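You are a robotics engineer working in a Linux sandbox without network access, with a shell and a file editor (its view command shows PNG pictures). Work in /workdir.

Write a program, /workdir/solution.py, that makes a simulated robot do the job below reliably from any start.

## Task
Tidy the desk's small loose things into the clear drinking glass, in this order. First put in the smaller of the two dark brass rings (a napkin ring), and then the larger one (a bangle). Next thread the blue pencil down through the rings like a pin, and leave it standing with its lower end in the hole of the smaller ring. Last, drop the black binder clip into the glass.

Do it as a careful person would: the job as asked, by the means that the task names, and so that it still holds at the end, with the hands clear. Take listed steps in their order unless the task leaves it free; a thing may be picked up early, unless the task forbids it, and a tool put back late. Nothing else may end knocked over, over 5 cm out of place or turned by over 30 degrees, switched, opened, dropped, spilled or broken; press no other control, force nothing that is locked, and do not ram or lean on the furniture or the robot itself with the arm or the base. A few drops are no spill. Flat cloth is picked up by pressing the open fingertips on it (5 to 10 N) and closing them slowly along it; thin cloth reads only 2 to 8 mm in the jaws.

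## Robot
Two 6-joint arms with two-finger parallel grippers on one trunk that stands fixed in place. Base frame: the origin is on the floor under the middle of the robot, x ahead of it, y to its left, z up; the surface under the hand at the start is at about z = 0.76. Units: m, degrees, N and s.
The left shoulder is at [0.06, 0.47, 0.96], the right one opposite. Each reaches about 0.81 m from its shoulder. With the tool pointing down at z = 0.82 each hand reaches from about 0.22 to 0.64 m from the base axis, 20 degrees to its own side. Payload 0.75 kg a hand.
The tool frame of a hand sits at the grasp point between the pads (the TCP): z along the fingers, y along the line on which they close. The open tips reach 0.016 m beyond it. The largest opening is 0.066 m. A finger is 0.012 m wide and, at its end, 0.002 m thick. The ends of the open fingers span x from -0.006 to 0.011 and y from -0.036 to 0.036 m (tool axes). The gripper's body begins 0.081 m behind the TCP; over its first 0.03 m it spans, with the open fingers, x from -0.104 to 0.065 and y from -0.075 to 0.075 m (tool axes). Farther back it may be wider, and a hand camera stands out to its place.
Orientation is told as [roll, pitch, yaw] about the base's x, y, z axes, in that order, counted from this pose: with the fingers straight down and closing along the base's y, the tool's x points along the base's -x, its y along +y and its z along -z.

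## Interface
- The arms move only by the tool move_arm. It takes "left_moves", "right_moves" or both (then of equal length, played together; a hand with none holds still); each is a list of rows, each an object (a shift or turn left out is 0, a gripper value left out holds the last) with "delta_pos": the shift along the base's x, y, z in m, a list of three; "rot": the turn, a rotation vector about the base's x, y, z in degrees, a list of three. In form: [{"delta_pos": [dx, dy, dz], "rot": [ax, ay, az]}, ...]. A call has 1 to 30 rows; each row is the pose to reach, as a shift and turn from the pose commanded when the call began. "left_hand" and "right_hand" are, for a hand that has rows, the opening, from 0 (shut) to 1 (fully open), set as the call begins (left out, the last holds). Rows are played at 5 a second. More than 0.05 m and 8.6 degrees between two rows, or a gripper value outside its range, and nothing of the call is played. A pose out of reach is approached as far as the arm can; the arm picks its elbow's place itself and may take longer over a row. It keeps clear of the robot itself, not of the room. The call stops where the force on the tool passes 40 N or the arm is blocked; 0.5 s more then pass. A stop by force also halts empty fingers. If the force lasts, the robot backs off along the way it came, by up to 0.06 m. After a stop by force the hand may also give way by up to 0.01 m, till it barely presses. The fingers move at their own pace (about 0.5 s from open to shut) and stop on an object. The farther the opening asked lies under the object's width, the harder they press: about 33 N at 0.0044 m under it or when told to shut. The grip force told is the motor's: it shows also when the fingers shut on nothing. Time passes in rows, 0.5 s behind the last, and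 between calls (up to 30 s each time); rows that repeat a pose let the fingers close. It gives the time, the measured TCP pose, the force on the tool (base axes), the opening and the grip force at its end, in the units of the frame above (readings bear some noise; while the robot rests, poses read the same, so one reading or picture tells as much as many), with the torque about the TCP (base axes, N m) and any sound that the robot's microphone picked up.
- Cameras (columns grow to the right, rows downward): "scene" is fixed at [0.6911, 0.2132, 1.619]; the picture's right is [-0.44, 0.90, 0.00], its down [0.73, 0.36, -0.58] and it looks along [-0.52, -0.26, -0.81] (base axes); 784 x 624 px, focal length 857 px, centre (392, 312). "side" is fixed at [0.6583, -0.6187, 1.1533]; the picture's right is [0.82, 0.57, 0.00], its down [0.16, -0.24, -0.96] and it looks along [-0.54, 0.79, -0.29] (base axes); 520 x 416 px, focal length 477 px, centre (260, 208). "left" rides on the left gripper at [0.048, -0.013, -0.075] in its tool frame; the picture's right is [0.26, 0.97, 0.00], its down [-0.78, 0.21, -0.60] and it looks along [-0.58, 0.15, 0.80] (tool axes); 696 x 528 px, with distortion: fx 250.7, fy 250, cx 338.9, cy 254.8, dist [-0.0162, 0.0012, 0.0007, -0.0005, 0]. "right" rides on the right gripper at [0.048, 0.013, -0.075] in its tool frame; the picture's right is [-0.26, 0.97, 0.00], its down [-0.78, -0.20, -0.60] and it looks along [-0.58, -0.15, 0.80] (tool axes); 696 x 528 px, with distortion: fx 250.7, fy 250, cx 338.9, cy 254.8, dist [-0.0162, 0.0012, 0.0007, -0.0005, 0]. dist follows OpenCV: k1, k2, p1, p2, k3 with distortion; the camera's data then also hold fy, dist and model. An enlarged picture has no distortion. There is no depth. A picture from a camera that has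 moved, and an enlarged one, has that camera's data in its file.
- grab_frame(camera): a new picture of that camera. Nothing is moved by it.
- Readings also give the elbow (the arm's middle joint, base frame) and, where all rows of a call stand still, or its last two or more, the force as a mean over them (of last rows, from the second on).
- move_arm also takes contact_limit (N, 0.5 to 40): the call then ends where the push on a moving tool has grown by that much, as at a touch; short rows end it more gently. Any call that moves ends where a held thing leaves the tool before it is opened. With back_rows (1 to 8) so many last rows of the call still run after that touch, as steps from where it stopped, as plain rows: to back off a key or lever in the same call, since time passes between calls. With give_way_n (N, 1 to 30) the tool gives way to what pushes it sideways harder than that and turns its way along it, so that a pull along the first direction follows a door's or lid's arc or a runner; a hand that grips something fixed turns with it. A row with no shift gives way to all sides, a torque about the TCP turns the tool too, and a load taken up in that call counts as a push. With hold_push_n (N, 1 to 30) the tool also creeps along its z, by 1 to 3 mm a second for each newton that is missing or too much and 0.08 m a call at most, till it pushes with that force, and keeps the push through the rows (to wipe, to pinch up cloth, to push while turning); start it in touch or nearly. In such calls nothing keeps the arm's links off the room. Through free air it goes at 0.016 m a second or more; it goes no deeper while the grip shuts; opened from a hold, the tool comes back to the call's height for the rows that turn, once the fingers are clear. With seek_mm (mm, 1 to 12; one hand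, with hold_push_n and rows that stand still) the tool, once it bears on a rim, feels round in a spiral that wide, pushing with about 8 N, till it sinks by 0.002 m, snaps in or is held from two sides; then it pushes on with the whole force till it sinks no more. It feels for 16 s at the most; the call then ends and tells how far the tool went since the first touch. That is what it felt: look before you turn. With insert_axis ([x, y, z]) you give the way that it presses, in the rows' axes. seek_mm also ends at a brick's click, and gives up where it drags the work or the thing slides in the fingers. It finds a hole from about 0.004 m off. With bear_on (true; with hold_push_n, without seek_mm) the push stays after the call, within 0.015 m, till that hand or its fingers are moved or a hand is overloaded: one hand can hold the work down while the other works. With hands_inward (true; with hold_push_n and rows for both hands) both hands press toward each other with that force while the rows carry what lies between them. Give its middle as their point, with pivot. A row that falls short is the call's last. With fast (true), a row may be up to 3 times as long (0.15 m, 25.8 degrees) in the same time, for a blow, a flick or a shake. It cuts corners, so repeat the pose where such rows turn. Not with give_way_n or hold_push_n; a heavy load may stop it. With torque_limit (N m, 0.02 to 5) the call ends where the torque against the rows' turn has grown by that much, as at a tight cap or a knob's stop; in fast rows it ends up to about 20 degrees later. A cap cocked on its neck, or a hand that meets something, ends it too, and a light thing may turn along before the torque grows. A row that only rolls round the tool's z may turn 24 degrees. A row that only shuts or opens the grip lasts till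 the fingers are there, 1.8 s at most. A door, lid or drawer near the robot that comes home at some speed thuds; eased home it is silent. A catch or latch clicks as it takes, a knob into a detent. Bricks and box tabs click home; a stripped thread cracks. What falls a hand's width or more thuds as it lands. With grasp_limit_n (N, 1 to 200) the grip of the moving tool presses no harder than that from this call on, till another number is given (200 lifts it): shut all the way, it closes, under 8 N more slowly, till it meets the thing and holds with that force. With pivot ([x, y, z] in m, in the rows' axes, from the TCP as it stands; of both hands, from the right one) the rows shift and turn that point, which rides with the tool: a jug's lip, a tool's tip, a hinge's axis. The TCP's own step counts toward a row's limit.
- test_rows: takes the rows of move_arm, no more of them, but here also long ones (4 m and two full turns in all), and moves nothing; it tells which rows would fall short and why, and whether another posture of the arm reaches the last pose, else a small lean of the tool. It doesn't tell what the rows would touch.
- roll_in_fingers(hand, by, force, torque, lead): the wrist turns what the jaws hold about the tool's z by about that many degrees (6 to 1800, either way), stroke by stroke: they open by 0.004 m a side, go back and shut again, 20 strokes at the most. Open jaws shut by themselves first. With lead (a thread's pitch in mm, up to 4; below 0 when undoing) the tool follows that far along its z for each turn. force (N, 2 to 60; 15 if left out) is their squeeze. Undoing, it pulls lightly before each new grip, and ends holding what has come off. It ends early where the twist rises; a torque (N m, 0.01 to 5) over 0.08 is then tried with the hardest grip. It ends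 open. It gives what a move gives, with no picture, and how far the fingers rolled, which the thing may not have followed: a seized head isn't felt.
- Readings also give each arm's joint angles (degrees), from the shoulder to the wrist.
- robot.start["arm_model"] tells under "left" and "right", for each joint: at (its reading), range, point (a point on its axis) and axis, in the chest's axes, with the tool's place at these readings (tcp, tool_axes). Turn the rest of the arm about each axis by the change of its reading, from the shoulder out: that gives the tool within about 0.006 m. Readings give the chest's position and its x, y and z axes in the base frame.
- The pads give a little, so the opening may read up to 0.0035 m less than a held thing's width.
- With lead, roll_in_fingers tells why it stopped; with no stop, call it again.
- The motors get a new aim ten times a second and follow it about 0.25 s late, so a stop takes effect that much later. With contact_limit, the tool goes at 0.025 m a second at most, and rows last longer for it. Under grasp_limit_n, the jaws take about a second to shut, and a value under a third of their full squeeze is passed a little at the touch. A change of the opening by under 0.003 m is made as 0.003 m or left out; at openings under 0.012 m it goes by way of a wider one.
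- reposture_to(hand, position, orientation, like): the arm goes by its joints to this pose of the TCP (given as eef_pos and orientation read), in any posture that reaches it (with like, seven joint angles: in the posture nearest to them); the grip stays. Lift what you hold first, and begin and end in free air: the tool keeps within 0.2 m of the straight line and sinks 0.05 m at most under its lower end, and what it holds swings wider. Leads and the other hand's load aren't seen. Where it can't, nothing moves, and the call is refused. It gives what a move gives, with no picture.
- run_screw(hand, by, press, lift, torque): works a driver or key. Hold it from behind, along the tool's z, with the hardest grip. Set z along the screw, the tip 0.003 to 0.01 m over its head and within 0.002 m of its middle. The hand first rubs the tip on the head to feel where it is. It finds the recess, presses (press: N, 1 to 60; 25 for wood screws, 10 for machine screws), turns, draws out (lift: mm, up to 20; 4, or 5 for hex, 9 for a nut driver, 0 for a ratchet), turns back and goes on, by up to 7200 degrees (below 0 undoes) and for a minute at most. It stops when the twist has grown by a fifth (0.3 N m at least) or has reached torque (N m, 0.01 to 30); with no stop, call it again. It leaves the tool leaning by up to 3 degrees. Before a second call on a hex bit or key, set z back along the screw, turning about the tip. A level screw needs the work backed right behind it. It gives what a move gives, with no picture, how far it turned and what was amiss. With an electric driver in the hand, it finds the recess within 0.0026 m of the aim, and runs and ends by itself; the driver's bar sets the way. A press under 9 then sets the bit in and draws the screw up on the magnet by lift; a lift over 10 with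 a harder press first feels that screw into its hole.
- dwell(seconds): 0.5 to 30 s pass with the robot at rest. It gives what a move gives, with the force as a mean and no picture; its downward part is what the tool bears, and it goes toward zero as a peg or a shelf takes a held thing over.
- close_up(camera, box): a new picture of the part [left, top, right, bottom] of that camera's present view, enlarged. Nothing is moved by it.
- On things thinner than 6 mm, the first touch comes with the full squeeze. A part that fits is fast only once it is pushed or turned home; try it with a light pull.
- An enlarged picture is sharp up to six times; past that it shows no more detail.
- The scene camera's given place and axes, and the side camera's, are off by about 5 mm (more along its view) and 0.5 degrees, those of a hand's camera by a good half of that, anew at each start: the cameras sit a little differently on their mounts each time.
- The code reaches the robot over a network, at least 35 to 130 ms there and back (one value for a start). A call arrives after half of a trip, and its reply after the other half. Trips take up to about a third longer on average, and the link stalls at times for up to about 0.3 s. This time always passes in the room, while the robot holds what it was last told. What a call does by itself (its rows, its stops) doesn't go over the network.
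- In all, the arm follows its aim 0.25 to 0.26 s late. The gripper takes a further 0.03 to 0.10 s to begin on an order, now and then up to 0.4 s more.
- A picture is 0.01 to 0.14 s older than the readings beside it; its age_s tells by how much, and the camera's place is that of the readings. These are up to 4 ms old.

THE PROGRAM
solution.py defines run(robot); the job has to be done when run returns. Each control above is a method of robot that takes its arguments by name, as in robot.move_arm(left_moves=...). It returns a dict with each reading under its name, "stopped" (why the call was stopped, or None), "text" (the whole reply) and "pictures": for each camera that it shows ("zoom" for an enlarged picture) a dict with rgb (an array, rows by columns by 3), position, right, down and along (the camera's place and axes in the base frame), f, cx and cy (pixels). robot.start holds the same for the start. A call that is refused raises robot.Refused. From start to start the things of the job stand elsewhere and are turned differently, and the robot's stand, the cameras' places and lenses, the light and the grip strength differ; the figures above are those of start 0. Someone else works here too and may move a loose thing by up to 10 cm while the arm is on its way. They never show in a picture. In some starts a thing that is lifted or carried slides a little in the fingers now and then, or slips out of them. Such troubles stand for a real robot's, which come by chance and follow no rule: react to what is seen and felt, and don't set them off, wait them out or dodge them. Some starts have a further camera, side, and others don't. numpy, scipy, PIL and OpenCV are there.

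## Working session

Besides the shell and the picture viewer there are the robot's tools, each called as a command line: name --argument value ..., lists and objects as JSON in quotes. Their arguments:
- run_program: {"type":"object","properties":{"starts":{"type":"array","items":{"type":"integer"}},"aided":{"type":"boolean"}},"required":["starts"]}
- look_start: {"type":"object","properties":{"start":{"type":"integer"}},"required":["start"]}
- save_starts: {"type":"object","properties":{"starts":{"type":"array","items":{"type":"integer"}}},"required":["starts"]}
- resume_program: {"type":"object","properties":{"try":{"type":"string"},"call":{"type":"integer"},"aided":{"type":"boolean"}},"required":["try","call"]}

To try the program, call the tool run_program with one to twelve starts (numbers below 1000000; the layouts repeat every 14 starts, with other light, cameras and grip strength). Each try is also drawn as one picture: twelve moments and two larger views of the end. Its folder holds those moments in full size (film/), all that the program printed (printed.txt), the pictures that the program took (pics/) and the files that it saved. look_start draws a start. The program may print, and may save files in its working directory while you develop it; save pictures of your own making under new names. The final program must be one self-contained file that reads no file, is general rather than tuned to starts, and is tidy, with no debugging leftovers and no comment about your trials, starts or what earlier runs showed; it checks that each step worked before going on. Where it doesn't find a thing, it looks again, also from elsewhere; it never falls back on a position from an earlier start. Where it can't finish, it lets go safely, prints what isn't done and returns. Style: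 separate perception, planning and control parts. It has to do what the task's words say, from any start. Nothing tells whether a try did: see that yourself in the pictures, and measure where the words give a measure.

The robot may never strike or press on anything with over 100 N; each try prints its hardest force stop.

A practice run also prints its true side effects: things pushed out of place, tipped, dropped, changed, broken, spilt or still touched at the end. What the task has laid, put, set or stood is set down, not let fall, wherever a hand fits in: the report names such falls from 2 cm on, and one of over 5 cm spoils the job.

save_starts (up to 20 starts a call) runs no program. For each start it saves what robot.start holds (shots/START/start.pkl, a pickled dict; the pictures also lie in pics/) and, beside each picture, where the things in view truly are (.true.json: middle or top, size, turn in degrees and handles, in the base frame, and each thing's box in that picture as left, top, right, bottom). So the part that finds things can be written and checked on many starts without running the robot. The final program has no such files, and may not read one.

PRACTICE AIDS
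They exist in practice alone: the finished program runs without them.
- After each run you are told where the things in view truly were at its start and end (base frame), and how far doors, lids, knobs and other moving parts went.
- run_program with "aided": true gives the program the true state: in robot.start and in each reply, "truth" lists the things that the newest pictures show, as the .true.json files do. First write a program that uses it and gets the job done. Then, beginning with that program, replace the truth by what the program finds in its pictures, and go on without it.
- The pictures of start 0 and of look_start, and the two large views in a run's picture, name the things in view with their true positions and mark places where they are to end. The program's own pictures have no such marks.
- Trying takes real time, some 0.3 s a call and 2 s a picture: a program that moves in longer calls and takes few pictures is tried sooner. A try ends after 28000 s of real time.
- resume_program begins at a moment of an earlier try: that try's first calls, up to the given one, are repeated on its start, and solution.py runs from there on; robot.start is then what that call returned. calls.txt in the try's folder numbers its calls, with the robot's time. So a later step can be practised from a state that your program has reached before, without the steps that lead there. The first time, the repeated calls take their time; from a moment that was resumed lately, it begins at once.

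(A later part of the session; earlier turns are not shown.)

```bash
cd /workdir && cat src/25_room.py src/27_watch.py
```

```text
# ======================================================================================
# Perception: the cameras together, and the room
# ======================================================================================

WORK_CENTRE, WORK_HALF = np.array([0.44, 0.03, DESK_Z]), (0.25, 0.36)
SURE = {RING: 0.5, BANGLE: 0.5, GLASS: 0.42, PENCIL: 0.45, CLIP: 0.47}


@dataclass
class Shot:
    """A picture as the robot gives it; for a hand's camera, with that hand's readings."""
    camera: str
    view: View
    pos: np.ndarray
    axes: np.ndarray = None
    gap: float = None


def agreed(sightings):
    """Of the sightings of one kind of thing, those about the place that most of them name."""
    def about(thing):
        return [(shot, other) for shot, other in sightings if norm((other.point - thing.point)[:2]) < 0.05]

    return max((about(thing) for _, thing in sightings), key=lambda group: sum(t.score ** 3 for _, t in group), default=[])


def register(sightings, hands):
    """The turn and shift of each camera, and the places of the things, that bring all sightings into agreement."""
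    cameras = sorted({shot.camera for shot, _ in sightings})
    kinds = sorted({thing.kind for _, thing in sightings})
    doubts = np.array([[3.5] * 3 + [0.004] * 3 if camera in hands else [0.5] * 3 + [0.007] * 3 for camera in cameras])
    rough = np.array([np.mean([t.point[:2] for _, t in sightings if t.kind == kind], axis=0) for kind in kinds])

    def unpack(x):
        errors = x[:doubts.size].reshape(doubts.shape) * doubts
        places = rough + 0.01 * x[doubts.size:].reshape(rough.shape)
        return ({camera: (turn(error[:3]), error[3:]) for camera, error in zip(cameras, errors)},
                {kind: np.append(place, REST_Z[kind]) for kind, place in zip(kinds, places)})

    def misfit(x):
        errors, places = unpack(x)
        rows = [x[:doubts.size]]
        for shot, thing in sightings:
            spin, shift = errors[shot.camera]
            miss = (places[thing.kind] - shift - shot.pos) @ spin + shot.pos - thing.point
            ray = thing.point - shot.view.position
            along = miss @ unit(ray)
            sideways = 0.002 if thing.kind in RADIUS else 0.004
            rows.append(np.r_[(miss - along * unit(ray)) / sideways,
                              along / (0.002 + 0.02 * norm(ray)) * (thing.kind in RADIUS)])
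        return np.concatenate(rows)

    return unpack(least_squares(misfit, np.zeros(doubts.size + rough.size), loss="soft_l1").x)


class Eyes:
    """Takes pictures, and knows how far each camera lies off its given place."""

    def __init__(self, rig):
        self.rig = rig
        pictures = {camera: rig.reading["pictures"][camera] for camera in ("scene", *rig.arms)}
        self.gains = {camera: white_balance(picture["rgb"]) for camera, picture in pictures.items()}
        self.mounts = {side: np.zeros(3) for side in rig.arms}
        self.errors = {camera: (np.eye(3), np.zeros(3)) for camera in pictures}
        self.first = [self.wrap(camera, picture) for camera, picture in pictures.items()]

    def wrap(self, camera, picture):
        view = View(picture, self.gains[camera])
        arm = self.rig.arms.get(camera)
        return Shot(camera, view, *arm.told_pose, arm.gap) if arm else Shot(camera, view, view.position)

    def shoot(self, camera):
        return self.wrap(camera, self.rig.robot.grab_frame(camera=camera)["pictures"][camera])

    def mounted(self, shot):
        """A shot with a hand's camera put where it truly sits on the hand."""
        if shot.camera not in self.mounts:
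            return shot
        view = shot.view.moved(shot.axes @ self.mounts[shot.camera])
        hide_fingers(view, shot.pos, shot.axes, shot.gap)
        return replace(shot, view=view)

    def corrected(self, shot):
        spin, shift = self.errors[shot.camera]
        return self.mounted(shot).view.moved(shift, spin, shot.pos)

    def sight(self, camera):
        """What a camera takes in; for a hand's, in tool axes and with the fingers open."""
        shot = next(shot for shot in self.first if shot.camera == camera)
        if camera in self.mounts:
            return self.mounted(shot).view.moved(-shot.pos, shot.axes.T, shot.pos)
        return self.corrected(shot)

    def look(self, camera, points=None):
        """A new view; if some points are given, it is enlarged so as just to show them."""
        if points is None:
            return self.corrected(self.shoot(camera))
        arm, sight = self.rig.arms.get(camera), self.sight(camera)
        pixels = sight.project((points - arm.pos) @ arm.axes if arm else points)
        size = np.array(sight.clear.shape[::-1])
        box = np.r_[np.clip(pixels.min(axis=0), 0, size - 80), np.clip(pixels.max(axis=0), 80, size)]
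        reply = self.rig.robot.close_up(camera=camera, box=box.astype(int).tolist())
        return self.corrected(self.wrap(camera, reply["pictures"]["zoom"]))

    def calibrate(self, shots):
        """Find the cameras' errors from pictures that were taken with the fingers open."""
        for side in self.mounts:
            self.mounts[side] = fit_mount([shot for shot in shots if shot.camera == side])
        shots = [self.mounted(shot) for shot in shots]
        sightings = []
        for kind in SURE:
            sightings += agreed([(shot, thing) for shot in shots
                                 for thing in find_things(shot.view, kind, WORK_CENTRE, WORK_HALF)[:1]
                                 if thing.score > SURE[kind] + (0.1 if kind == PENCIL else 0.03)])
        if not sightings:
            return {}
        errors, places = register(sightings, self.mounts)
        self.errors.update(errors)
        for side, arm in self.rig.arms.items():
            arm.kin.skew, arm.kin.offset = self.errors[side]
        best = {thing.kind: (shot, thing) for shot, thing in sorted(sightings, key=lambda pair: pair[1].score)}
        return {kind: replace(thing, point=places[kind], way=UP if kind in RADIUS else
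                              heading(azimuth_of(self.errors[shot.camera][0] @ thing.way)))
                for kind, (shot, thing) in best.items()}


def on_plane(view, point, z):
    """Where the line of sight through a point meets a level plane."""
    ray = point - view.position
    return view.position + ray * (z - view.position[2]) / ray[2]


def spot(view, kind, centre=WORK_CENTRE, half=WORK_HALF, least=0.75, way=None):
    """The thing of some kind that a view shows at rest on the desk, or None.

    A weaker match will do for one that points the way it is known to.
    """
    for thing in find_things(view, kind, centre, half, least)[:1]:
        familiar = kind not in RADIUS and way is not None and angle_between(thing.way, way) < 15
        if thing.score > SURE[kind] * (0.6 if familiar else 1):
            near = norm(thing.point - view.position) < 0.25
            return thing if near else replace(thing, point=on_plane(view, thing.point, REST_Z[kind]))
    return None


def from_corner(out, over):
    """The distance to a block, from how far out of its side and how far over its top a point is."""
    return np.where((out > 0) & (over > 0), np.hypot(out, over), np.maximum(out, over))


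class Room:
    """The things, and the clutter that the hands have to keep clear of.

    The desk is trusted to reach no nearer to the robot than the nearest thing on it.
    """

    CELL = 0.008
    LOW, HIGH = np.array([0.19, -0.5, DESK_Z + 0.004]), np.array([0.8, 0.55, DESK_Z + 0.27])
    PAPER_TOP, CLUTTER_TOP, BACK = DESK_Z + 0.05, DESK_Z + 0.135, 0.65
    STAND_FRONT, STAND_TOP = 0.18, 0.832

    def __init__(self, views, things):
        self.things = things
        self.inside = set()
        depths = np.concatenate([thing.spine()[0][:, 0] for thing in things.values()])
        self.front, self.back = depths.min(), depths.max() + 0.12
        ticks = [np.arange(low, high, self.CELL) for low, high in zip(self.LOW, self.HIGH)]
        cells = grid(*ticks).reshape(*map(len, ticks), 3)
        filled = (cells[..., 2] < self.CLUTTER_TOP) | (cells[..., 0] > self.BACK)
        pale, shown = 0, 0
        for view in views:
            wood, paper = self.surfaces(view)
            filled &= lookup(wood, view.project(cells)) < 0.5
            pale = pale + lookup(paper, view.project(cells[:, :, 2]))
            shown = shown + view.shows(cells[:, :, 2])
        paper = ndimage.binary_opening(pale > 0.4 * shown + 0.1, np.ones((8, 8)))
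        filled &= ~(ndimage.binary_dilation(paper, iterations=5)[..., None] & (cells[..., 2] > self.PAPER_TOP))
        filled = np.logical_and.accumulate(filled, axis=2)
        filled &= ndimage.binary_opening(filled[..., 0], np.ones((2, 2)))[..., None]
        self.distance = self.CELL * (ndimage.distance_transform_edt(~filled) - ndimage.distance_transform_edt(filled))

    def surfaces(self, view):
        """Which pixels of a view show bare wood or one of the things, and which show paper."""
        red, green, blue = np.moveaxis(np.log(blur(view.rgb, 1.0) + 4), -1, 0)
        redness, light = red - blue, (red + green + blue) / 3
        sample = (view.clear > 0) & (redness > 0.15)
        if sample.sum() < 500:
            return 0 * view.clear, 0 * view.clear
        wood = (red - green > max(0.3 * np.median((red - green)[sample]), 0.07)).astype(np.float32)
        paper = (light > np.median(light[sample]) + 0.5) * (1 - wood)
        for thing in self.things.values():
            centres, radius = thing.spine()
            if thing.kind == GLASS:
                centres = np.vstack([centres, centres - [0, 0, RIM_Z - DESK_Z]])
            balls = centres[:, None] + (radius + 0.006) * np.vstack([circle(1.0, 8), UP])
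            cv2.fillConvexPoly(wood, cv2.convexHull(view.project(balls.reshape(-1, 3)).astype(np.int32)), 1)
        return cv2.erode(wood * view.clear, np.ones((3, 3))), paper * view.clear

    def from_clutter(self, points, skip=None):
        """The distance to where clutter may be and to the things on the desk; it is negative inside."""
        inside = np.clip(points, self.LOW, self.HIGH - self.CELL)
        index = np.round((inside - self.LOW) / self.CELL).astype(int)
        distance = self.distance[index[..., 0], index[..., 1], index[..., 2]] + np.linalg.norm(points - inside, axis=-1)
        loose = [thing for kind, thing in self.things.items() if kind not in self.inside | {GLASS, skip}]
        return np.min([distance - self.CELL, self.back - points[..., 0]] + [t.distance(points) for t in loose], axis=0)

    def from_glass(self, points, hollow=False):
        """The distance to the glass with all that is in it; to its wall and each thing, if it is taken as hollow."""
        out = np.linalg.norm((points - self.things[GLASS].point)[..., :2], axis=-1) - 0.038
        over = points[..., 2] - RIM_Z
        if hollow:
            distance = np.hypot(out - 0.055 * np.minimum(over, 0), np.maximum(over, 0)) - 0.002
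        else:
            distance = from_corner(out, over) - 0.002
        return np.min([distance] + [self.things[kind].distance(points) for kind in self.inside - {RING}], axis=0)

    def from_stand(self, points):
        return from_corner(points[..., 0] - self.STAND_FRONT, points[..., 2] - self.STAND_TOP)

    def relief(self):
        """The heights at which something that falls into the glass is stopped, for a narrow and a wide margin.

        It is a map of 1 mm cells, with the glass's axis in the middle.
        """
        steps = np.arange(-60, 61) * 0.001
        places = grid(steps, steps).reshape(len(steps), len(steps), 2)
        layers = []
        for margin in (0.0005, 0.003):
            top = np.where(np.linalg.norm(places, axis=-1) > 0.035 - margin, RIM_Z + margin, FLOOR_Z + 2 * TUBE)
            for kind in self.inside - {RING}:
                centres, radius = self.things[kind].spine()
                centres = np.vstack([centres, centres[:1]]) if kind in RADIUS else centres
                for centre in np.linspace(centres[:-1], centres[1:], 5).reshape(-1, 3):
                    bulge = (radius + margin) ** 2 - ((places + (self.things[GLASS].point - centre)[:2]) ** 2).sum(-1)
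                    top = np.where(bulge > 0, np.maximum(top, centre[2] + np.sqrt(np.abs(bulge))), top)
            layers.append(top)
        return np.stack(layers, axis=-1).astype(np.float32)

    def follow_glass(self, glass):
        """Take a new place of the glass, with all that is in it."""
        shift = glass.point - self.things[GLASS].point
        for kind in self.inside | {GLASS}:
            self.things[kind] = replace(self.things[kind], point=self.things[kind].point + shift)
        return norm(shift[:2])


class Watch:
    """Keeps the room's things up to date from new pictures."""

    def __init__(self, eyes, room):
        self.eyes, self.room = eyes, room

    def glance(self, camera="scene"):
        """Follow whatever has moved on the desk, as far as a camera shows it; gives the kinds that were seen."""
        view, seen = self.eyes.look(camera), set()
        for kind in [kind for kind in SURE if kind not in self.room.inside]:
            known = self.room.things.get(kind)
            thing = known and spot(view, kind, known.middle(), (0.025, 0.025)) or spot(view, kind)
            if thing is None or kind != GLASS and self.room.from_glass(thing.middle()) < 0:
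                continue
            seen.add(kind)
            if known and known.apart(thing) < 0.012:
                continue
            if kind == GLASS:
                self.room.follow_glass(thing)
            else:
                self.room.things[kind] = thing
        return seen

    def thing(self, side, kind):
        """The thing that a hand is over, from that hand's camera; or None."""
        known = self.room.things[kind]
        view = self.eyes.look(side)
        return (spot(view, kind, known.middle(), (0.03, 0.03), 0.5, known.way)
                or spot(view, kind, known.middle(), (0.13, 0.13)))

    def glass(self, side, load):
        """Take the glass's place from the camera of a hand with a load; gives how far it changed, or None."""
        view = self.eyes.look(side)
        centres, radius = load.spine()
        for centre in centres:
            view.hide(centre + (radius + 0.003) * circle(1.0, 10) @ view.axes.T)
        known = self.room.things[GLASS].point
        glass = spot(view, GLASS, known, (0.025, 0.025), 0.4) or spot(view, GLASS, known, (0.13, 0.13))
        return glass and self.room.follow_glass(glass)

    def aligned(self, camera, top=0.03):
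        """A list of one enlarged view of the glass that agrees with the room; it is empty if the glass isn't seen."""
        glass, reach = self.room.things[GLASS], 0.02 if camera == "scene" else 0.035
        rings = [self.room.things[kind] for kind in (RING, BANGLE) if kind in self.room.inside]
        box = glass.point + np.vstack([circle(0.04 + reach, 8) + height * UP for height in (-0.08, top)])
        view, match = align(self.eyes.look(camera, box), glass, rings, reach)
        return [view] if match > 0.33 else []

    def ring_in_glass(self, views, kind):
        """A ring that some views show in the glass or on its mouth, however it lies; or None."""
        glass = self.room.things[GLASS].point
        sideways = np.arange(-2, 3) * 0.004
        if kind == RING:
            guess = Thing(kind, glass + (FLOOR_Z + TUBE - REST_Z[GLASS]) * UP)
            ring = fit_ring(views, guess, (sideways, sideways, [0, 0.008, 0.016]), np.arange(-60, 61, 20))
        else:
            ring = fit_ring(views, Thing(kind, glass), ([0], [0], np.arange(-0.03, 0.011, 0.004)), np.arange(-80, 81, 10))
        return ring if ring.score > 0.35 else None
```

```bash
cd /workdir && cat src/30_plan.py
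```

```text
# ======================================================================================
# Planning
# ======================================================================================

# The jaws' opening on the way to a thing, as they hold it, and as they let it go in the glass.
FREE_GAP = {RING: 0.032, BANGLE: 0.036, PENCIL: 0.028, CLIP: 0.05}
HELD_GAP = {RING: 0.012, BANGLE: 0.012, PENCIL: 0.007, CLIP: 0.031}
DROP_GAP = {RING: 0.0175, BANGLE: 0.026, PENCIL: 0.028, CLIP: 0.039}

HIGH_LOOK, LOW_LOOK = 0.11, 0.05
SKIM = 0.0012
YAWS = np.arange(0.0, 360.0, 10.0)

GRIPPER_BODY = np.vstack([
    grid([-0.02, 0.02], np.linspace(-0.075, 0.075, 11), [-0.072]),
    grid([-0.04, 0.0, 0.04], np.linspace(-0.075, 0.075, 7), [-0.098]),
    grid([0.045, 0.068], np.linspace(-0.035, 0.035, 5), [-0.068, -0.1]),
    [[x, y, z] for y in (-0.03, -0.01, 0.01, 0.03)
     for x, z in ((-0.065, -0.088), (-0.085, -0.095), (-0.106, -0.103), (-0.1, -0.15), (-0.06, -0.15))],
    *[circle(0.035, 8) - back * UP for back in (0.13, 0.17, 0.21)]])


def gripper_points(gap, load=None):
    """Points of the gripper in tool axes: first its body, then its fingers, then what they hold."""
    back = np.r_[np.arange(0, 0.06, 0.005), 0.07, 0.08]
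    fingers = [finger_edge(back, gap, x, y) for x in (-1, 0, 1) for y in (-1, 1)]
    return np.vstack([GRIPPER_BODY, *fingers, *(load.spine()[:1] if load else ())])


def in_room(points, pos, axes):
    """Points given in tool axes, in the room for one pose or many."""
    return pos[..., None, :] + points @ np.swapaxes(axes, -1, -2)


def arm_points(kin, pos, axes, gap):
    """Points on the gripper and the forearm, in the room for one pose or many."""
    elbow, wrist = kin.chain(kin.joints(pos, axes))[:2]
    fore = np.linspace(wrist, elbow, 12, axis=-2)
    sleeve = [fore + offset for offset in 0.03 * np.vstack([np.eye(3), -np.eye(3)])]
    return np.concatenate([in_room(gripper_points(gap), pos, axes), *sleeve], axis=-2)


def shaded(points, eye, marks):
    """For some sets of points: the share of some marks that each hides from an eye."""
    rays, lengths = unit(marks - eye), np.linalg.norm(marks - eye, axis=-1)
    along = (points - eye) @ rays.T
    aside = ((points - eye) ** 2).sum(axis=-1, keepdims=True) - along ** 2
    return ((aside < 0.014 ** 2) & (along < lengths)).any(axis=-2).mean(axis=-1)


def strain(kin, pos, axes):
    """How near some poses are to the end of an arm's reach, its joints' stops and a straight wrist."""
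    q, stretch = kin.joints(pos, axes), kin.stretch(pos, axes)
    spare = np.minimum(q - kin.limits[:, 0], kin.limits[:, 1] - q)
    shoulder, rolls = spare[..., 1], spare[..., [0, 3, 4, 5]].min(axis=-1)
    excesses = (stretch - 0.93) / 0.035, (8 - shoulder) / 4, (30 - rolls) / 15, (40 - q[..., 4]) / 12
    cost = sum(np.maximum(excess, 0) ** 2 for excess in excesses)
    return np.where((stretch < 0.986) & (shoulder > 2) & (rolls > 6) & (q[..., 4] > 20), cost, np.inf)


def in_rows(kin, path):
    """Thin out a fine path of joint angles to steps that one row of a move can take."""
    pos, axes = kin.pose(path)
    turns = Rotation.from_matrix(axes[1:] @ np.swapaxes(axes[:-1], 1, 2)).magnitude()
    steps = np.maximum(np.linalg.norm(np.diff(pos, axis=0), axis=1) / 0.025, np.degrees(turns) / 5)
    run = np.r_[0, np.cumsum(steps + 1e-6)]
    marks = np.linspace(0, run[-1], int(run[-1]) + 2)[1:]
    return np.column_stack([np.interp(marks, run, joint) for joint in path.T])


@dataclass
class Grip:
    """A way to take a thing off the desk, with the fingertips skimming the desk.

    The pitch is the tool's. The thing's point lies so many degrees round from the tool's yaw,
    and the fingers take it so far back from that point. Rings are taken by their wall.
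    """
    kind: str
    pitch: float
    round: float = 0.0
    back: float = 0.0

    def hold(self):
        """The thing in tool axes."""
        lean = np.radians(abs(self.pitch))
        over_tip = (REST_Z[self.kind] - DESK_Z - SKIM - 0.0058 * np.sin(lean)) / np.cos(lean)
        ahead, up = np.array([heading(self.round), UP]) @ tool_axes(0, self.pitch)
        return Thing(self.kind, TIP - over_tip * UP + self.back * ahead, up if self.kind in RADIUS else ahead)

    @property
    def askew(self):
        return abs((self.round + 90) % 180 - 90) * (self.kind == CLIP)

    @property
    def serves(self):
        """Whether a thing held so can go into the glass, and not just to another place on the desk."""
        return not self.askew and (self.kind != PENCIL or self.back >= 0.1)

    def pose(self, point, yaw):
        axes = tool_axes(yaw, self.pitch)
        return point - axes @ self.hold().point, axes

    def yaw_for(self, thing, otherwise):
        return otherwise if self.kind in RADIUS else azimuth_of(thing.way) - self.round

    def clip_points(self):
        """Points on a held clip's surface, in tool axes."""
        body = np.vstack([CLIP_BODY * [1, share, 1] for share in (1, 0.6, 0.2)])
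        wire = np.column_stack([CLIP_WIRE, np.full(len(CLIP_WIRE), -0.002)])
        wire = np.vstack([wire, (wire[1:] + wire[:-1]) / 2])
        return self.hold().point + np.vstack([body, wire]) @ axis_turn(2, self.round).T @ tool_axes(0, self.pitch)


LEANS = [-38, -30, -20, -10, 0, 10, 20, 30, 38]
GRIPS = {
    RING: [Grip(RING, *row) for row in grid(range(-20, 21, 10), [-90, 90], [0.019])],
    BANGLE: [Grip(BANGLE, *row) for row in grid(range(-30, 31, 10), [-90, 90], [0.029])],
    PENCIL: [Grip(PENCIL, *row) for row in grid(LEANS, [0, 180], [0.035, 0.07, 0.1, 0.12, 0.14])],
    CLIP: [Grip(CLIP, *row) for row in grid(LEANS, [-25, -12, 0, 12, 25, 155, 168, 180, 192, 205], [0.001])],
}


@dataclass
class Pose:
    """A pose of a hand, what it costs in effort and risk, and the places from which to look on the way to it."""
    pos: np.ndarray = None
    axes: np.ndarray = None
    cost: float = np.inf
    stations: np.ndarray = None


@dataclass
class Pick:
    """Which arm takes a thing and how; and where it sets it down, if it can't bring it into the glass that way."""
    arm: object = None
    grip: Grip = None
    yaw: float = 0.0
    cost: float = np.inf
    relay: Pose = None


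def cheapest(options):
    return min(options, key=lambda option: option.cost)


class Planner:
    """Chooses grips, poses and ways for the arms."""

    RELAY_COST = 6.0

    def __init__(self, rig, room, eyes):
        self.rig, self.room = rig, room
        self.scene_eye = eyes.sight("scene").position
        self.sights = {side: eyes.sight(side) for side in rig.arms}
        self.failed = []
        self.relief = None

    def other_arm(self, arm, also=()):
        """A tree of points on the other arm, as it stands and at some further poses of its hand."""
        other = self.rig.other(arm)
        poses = [(other.pos, other.axes), *also]
        return cKDTree(np.vstack([arm_points(other.kin, *pose, other.gap) for pose in poses]))

    def room_for(self, arm, pos, axes, points, skip=None, hollow=False, also=()):
        """For some poses: the room that is left to what must not be touched, and to what had better not be."""
        placed = in_room(points, pos, axes)
        body = placed[:, :len(GRIPPER_BODY)]
        fore = np.linspace(*arm.kin.chain(arm.kin.joints(pos, axes))[:2], 6, axis=1)
        other = self.other_arm(arm, also)
        firm = [self.room.from_glass(placed, hollow), self.room.from_stand(placed), body[..., 2] - DESK_Z - 0.004,
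                other.query(placed[:, ::3], distance_upper_bound=0.08)[0] - 0.025,
                self.room.from_glass(fore) - 0.04, other.query(fore, distance_upper_bound=0.12)[0] - 0.065]
        return np.min([gaps.min(axis=1) for gaps in firm], axis=0), self.room.from_clutter(placed, skip).min(axis=1)

    def cost(self, arm, pos, axes, gap, base=0.0, margin=0.005, load=None, **how):
        """The cost of some poses on top of a base; it is infinite for those that can't be taken."""
        cost = base + strain(arm.kin, pos, axes)
        free = np.isfinite(cost)
        if free.any():
            firm, loose = self.room_for(arm, pos[free], axes[free], gripper_points(gap, load), **how)
            cost[free] += np.where(firm > 0, 10 * np.exp(-np.abs(firm) / margin), np.inf)
            cost[free] += 6 * np.exp(-np.maximum(loose, -0.012) / 0.008)
        return cost

    # ---- Taking things off the desk

    def desk_cost(self, arm, grip, points, yaws):
        """The cost of having the fingers on the desk at a thing, and of looking at it on the way there."""
        pos, axes = grip.pose(points, yaws)
        gap = FREE_GAP[grip.kind]
        tips = in_room(TIP + np.array([[0, -gap / 2, 0], [0, gap / 2, 0]]), pos, axes)
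        over_edge = np.clip((self.room.front + 0.012 - tips[..., 0].min(axis=-1)) / 0.012, 0, 1)
        grazing = max(grip.pitch - 15, 0) / 15
        base = (grip.pitch / 35) ** 2 + (grip.askew / 15) ** 2 + grazing ** 2 + 2 * over_edge
        cost = self.cost(arm, pos, axes, gap, base, skip=grip.kind)
        barred = np.where(np.isfinite(cost), 0, np.inf)
        for back in (LOW_LOOK, HIGH_LOOK):
            lookout = arm.kin.within_reach(pos - back * axes[..., 2], axes)
            cost = np.maximum(cost, 0.5 * self.cost(arm, lookout, axes, gap, barred, skip=grip.kind))
        return cost

    def pick(self, kind):
        """The best way to take a thing to the glass, or else to a place from which it can be taken there."""
        thing = self.room.things[kind]
        self.relief = self.room.relief()
        picks, releases = [], []
        for arm in self.rig.arms.values():
            for grip in GRIPS[kind]:
                yaws = np.atleast_1d(grip.yaw_for(thing, YAWS))
                cost = self.desk_cost(arm, grip, thing.point, yaws)
                for tried in self.failed:
                    if tried.arm is arm and tried.grip.kind == kind:
                        apart = (yaws - tried.yaw + 180) % 360 - 180
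                        cost = cost + 3 * np.exp(-(apart / 30) ** 2 - ((grip.pitch - tried.grip.pitch) / 15) ** 2)
                picks.append(Pick(arm, grip, yaws[np.argmin(cost)], cost.min()))
                releases.append(self.release(arm, grip).cost if grip.serves else np.inf)
        direct = cheapest(replace(pick, cost=pick.cost + release) for pick, release in zip(picks, releases))
        if direct.cost < min(releases) + self.RELAY_COST + 2:
            return direct
        return cheapest([direct, self.relay(kind, picks, releases)])

    def free_places(self, kind):
        """Places on the desk with room for a thing, and how it is turned at each."""
        room = self.room
        rows = grid(np.arange(0.26, 0.6, 0.04), np.arange(-0.24, 0.25, 0.04), [REST_Z[kind]], np.arange(0, 360, 30))
        points, turns = rows[:, :3], rows[:, 3]
        shape = Thing(kind, np.zeros(3), UP if kind in RADIUS else heading(0)).spine()[0]
        spines = in_room(shape, points, axis_turn(2, turns))
        gaps = [room.from_clutter(spines, kind), room.from_glass(spines) - 0.01, spines[..., 0] - room.front]
        free = np.min(gaps, axis=(0, 2)) > 0.025
        return points[free], turns[free]

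    def resting_place(self, arm, grip):
        """A pose near by in which to set down what a hand holds."""
        points, turns = self.free_places(grip.kind)
        cost = self.desk_cost(arm, grip, points, turns - grip.round) + np.linalg.norm(points - arm.pos, axis=1) / 0.1
        return cheapest([Pose()] + [Pose(*grip.pose(points[i], turns[i] - grip.round), cost[i]) for i in np.argsort(cost)[:1]])

    def relay(self, kind, picks, releases):
        """The best pick that only moves a thing to a free place on the desk."""
        points, turns = self.free_places(kind)
        onward = np.full(len(points), np.inf)
        for index in np.argsort(releases)[:10]:
            arm, grip = picks[index].arm, picks[index].grip
            onward = np.minimum(onward, releases[index] + self.desk_cost(arm, grip, points, turns - grip.round))
        if kind in RADIUS:
            onward = np.array([onward[(points == point).all(axis=1)].min() for point in points])
        best = np.argsort(onward)[:120]
        options = [Pick()]
        for pick in sorted(picks, key=lambda pick: pick.cost)[:10 if len(best) else 0]:
            yaws = turns[best] - pick.grip.round
            cost = onward[best] + self.desk_cost(pick.arm, pick.grip, points[best], yaws)
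            chosen = np.argmin(cost)
            options.append(replace(pick, cost=pick.cost + cost[chosen] + self.RELAY_COST,
                                   relay=Pose(*pick.grip.pose(points[best][chosen], yaws[chosen]))))
        return cheapest(options)

    # ---- Letting things go in the glass

    def release(self, arm, grip):
        """The best pose in which to let go of a thing in the glass."""
        ways = {RING: self.ring_releases, BANGLE: self.bangle_releases,
                PENCIL: self.pencil_releases, CLIP: self.clip_releases}
        pos, axes, cost = ways[grip.kind](arm, grip)
        best = np.argsort(cost)[:30]
        pos, axes, cost = pos[best], axes[best], cost[best]
        stations = self.stations(arm, grip, pos, axes)
        cost = cost + 0.5 * np.max([self.cost(arm, station, axes, HELD_GAP[grip.kind], load=grip.hold(), skip=grip.kind,
                                              hollow=True) for station in stations], axis=0)
        best = np.argmin(cost)
        return Pose(pos[best], axes[best], cost[best], stations[:, best])

    def stations(self, arm, grip, pos, axes):
        """The places on the way to some release poses: two with a good view of the glass, and one right over it."""
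        glass = self.room.things[GLASS].point
        centres, radius = grip.hold().spine()
        hang = radius - (centres @ np.swapaxes(axes, 1, 2))[..., 2].min(axis=1)
        if grip.kind == PENCIL:
            return at_height(pos, glass[2] + hang + 0.055)[None]
        lookouts = [glass - axes @ [0.022, 0, back] for back in (0.12, 0.08)]
        lookouts = [arm.kin.within_reach(at_height(p, np.maximum(p[:, 2], glass[2] + hang + 0.025)), axes) for p in lookouts]
        return np.array([*lookouts, at_height(pos, np.maximum(pos[:, 2], glass[2] + hang + 0.012))])

    def lowered(self, arm, grip, axes, point, base):
        """Poses that bring a held thing straight down to some points in the glass, and their cost."""
        pos = point - axes @ grip.hold().point
        return pos, axes, self.cost(arm, pos, axes, DROP_GAP[grip.kind], base, margin=0.002, skip=grip.kind, hollow=True)

    def ring_releases(self, arm, grip):
        """The napkin ring goes in as deep as the fingers fit; it hangs aslant, so that they stand in the middle."""
        yaw, pitch, depth = grid(YAWS, [-10, 0, 10], [0.03, 0.034, 0.038]).T
        axes = turn(17 * heading(yaw + grip.round + 90)) @ tool_axes(yaw, grip.pitch + pitch)
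        point = at_height(self.room.things[GLASS].point + 0.003 * heading(yaw + grip.round), RIM_Z - depth)
        return self.lowered(arm, grip, axes, point, (pitch / 8) ** 2 + (0.038 - depth) / 0.002)

    def bangle_releases(self, arm, grip):
        """The bangle is as wide as the glass, and passes its mouth only at a slant."""
        yaw, askew = grid(YAWS, [-40, -20, 0, 20, 40]).T
        axes = turn(30 * heading(yaw + grip.round + 90 + askew)) @ tool_axes(yaw, grip.pitch)
        return self.lowered(arm, grip, axes, at_height(self.room.things[GLASS].point, RIM_Z + 0.002), (askew / 30) ** 2)

    def pencil_releases(self, arm, grip):
        """The pencil goes in nearly upright, down to the glass's floor, and in view of the scene camera."""
        glass = self.room.things[GLASS].point
        axes = tool_axes(YAWS, grip.pitch + (85 if grip.round else -85))
        pos = at_height(glass, FLOOR_Z) - axes @ grip.hold().point
        hidden = [shaded(arm_points(arm.kin, pos + rise * UP, axes, HELD_GAP[PENCIL]), self.scene_eye, self.marks())
                  for rise in (0.0, 0.06, 0.13)]
        base = 10 * np.mean(hidden, axis=0) + ((grip.back - 0.12) / 0.03) ** 2
        return pos, axes, self.cost(arm, pos, axes, DROP_GAP[PENCIL], base, margin=0.008, skip=PENCIL)

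    def pencil_line(self, arm):
        """The way that the pencil is to point: through both rings, and leaning a little away from the hand."""
        ring, bangle = self.room.things[RING], self.room.things[BANGLE]
        away = unit(arm.axes[:, 2] * LEVEL)
        return unit(ring.point - bangle.point - 0.007 * (away - (away @ bangle.way) * bangle.way))

    def clip_releases(self, arm, grip):
        """The clip is dropped where it falls farthest before it meets the bangle or the pencil."""
        glass = self.room.things[GLASS].point
        yaw, pitch = grid(YAWS, np.arange(-40, 41, 10)).T
        shifts = grid(np.arange(-4, 5) * 0.003, np.arange(-4, 5) * 0.003, [0])
        points = (grip.clip_points() - grip.hold().point) @ np.swapaxes(tool_axes(yaw, pitch), 1, 2)
        cells = (points[:, None] + shifts[:, None])[..., 1::-1] / 0.001 + 60
        landings = (lookup(self.relief, cells, RIM_Z) - points[:, None, :, 2:]).max(axis=2)
        best = np.argmin(landings.mean(axis=-1), axis=1)
        landing = landings[np.arange(len(best)), best]
        index, rise = grid(np.arange(len(best)), [-0.006, 0.002, 0.012]).T
        index = index.astype(int)
        z = np.maximum(RIM_Z + rise, landing[index].max(axis=1))
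        base = (landing[index].mean(axis=1) - 0.81) / 0.005 + (z - RIM_Z) / 0.01
        return self.lowered(arm, grip, tool_axes(yaw[index], pitch[index]), at_height(glass + shifts[best[index]], z), base)

    # ---- Looking and travelling

    def marks(self):
        """Points on the glass's rim and axis, which a camera has to see to tell what goes on there."""
        glass = self.room.things[GLASS]
        return np.vstack([glass.spine()[0][::2], glass.point + np.linspace(-0.075, 0.03, 8)[:, None] * UP])

    def viewpoint(self, arm, unlike, also=()):
        """A pose from which a hand's camera looks down at the glass, from another side than some eyes do."""
        sight, glass = self.sights[arm.side], self.room.things[GLASS].point
        marks = np.vstack([self.marks(), glass + np.linspace(0.04, 0.12, 6)[:, None] * UP])
        azimuth, elevation, distance, lift, aside = grid(np.arange(0, 360, 15), [32, 42, 52], [0.19, 0.23, 0.28],
                                                         [14, 28, 42], [-25, 0, 25]).T
        eyes = glass + 0.01 * UP - distance[:, None] * tool_axes(azimuth, 90 - elevation)[..., 2]
        axes = tool_axes(azimuth + aside, 90 - elevation - lift)
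        pos = eyes - axes @ sight.position
        missed = 1 - sight.shows((marks - pos[:, None]) @ axes).mean(axis=1)
        base = np.where(missed < 0.4, 15 * missed, np.inf) + (distance - 0.19) / 0.06 + (aside / 35) ** 2
        for eye in unlike:
            base = base + 8 * (heading(azimuth) @ unit((glass - eye) * LEVEL)) ** 2
        cost = self.cost(arm, pos, axes, FULL_GAP, base, margin=0.018, also=also)
        best, other = np.argsort(cost)[:200], self.other_arm(arm, also).data
        cost = (cost[best] + [15 * shaded(other, eye, marks) for eye in eyes[best]]
                + 15 * shaded(arm_points(arm.kin, pos[best], axes[best], FULL_GAP), self.scene_eye, marks))
        best = best[np.argmin(cost)]
        return Pose(pos[best], axes[best], cost.min())

    def route(self, arm, pos, axes, gap, load=None):
        """Rows of joint angles to a pose: up as far as need be, across by the joints, and down."""
        kin = arm.kin
        points = gripper_points(max(gap, arm.gap), load)
        routes = []
        for height in (0.0, 0.88, 0.92, 0.96, 1.0, 1.05, 1.1):
            rise, sink = (kin.joints(kin.within_reach(at_height(p, np.linspace(p[2], max(p[2], height), 20)), a), a)
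                          for p, a in (kin.pose(arm.q), (pos, axes)))
            rise, sink = (np.clip(part, kin.limits[:, 0] + 4, kin.limits[:, 1] - 4) for part in (rise, sink))
            cross = np.linspace(rise[-1], sink[-1], 60)
            at, turned = kin.pose(cross)
            over_desk = in_room(points, at, turned)[..., 2].min(axis=1) - DESK_Z
            space = np.min([over_desk, *self.room_for(arm, at, turned, points, load and load.kind)])
            routes.append((space, np.vstack([arm.q, rise, cross, sink[::-1]])))
            if space > (0.04 if load else 0.03):
                break
        space, path = max(routes, key=lambda route: route[0])
        return in_rows(kin, path) if space > 0 else None
```

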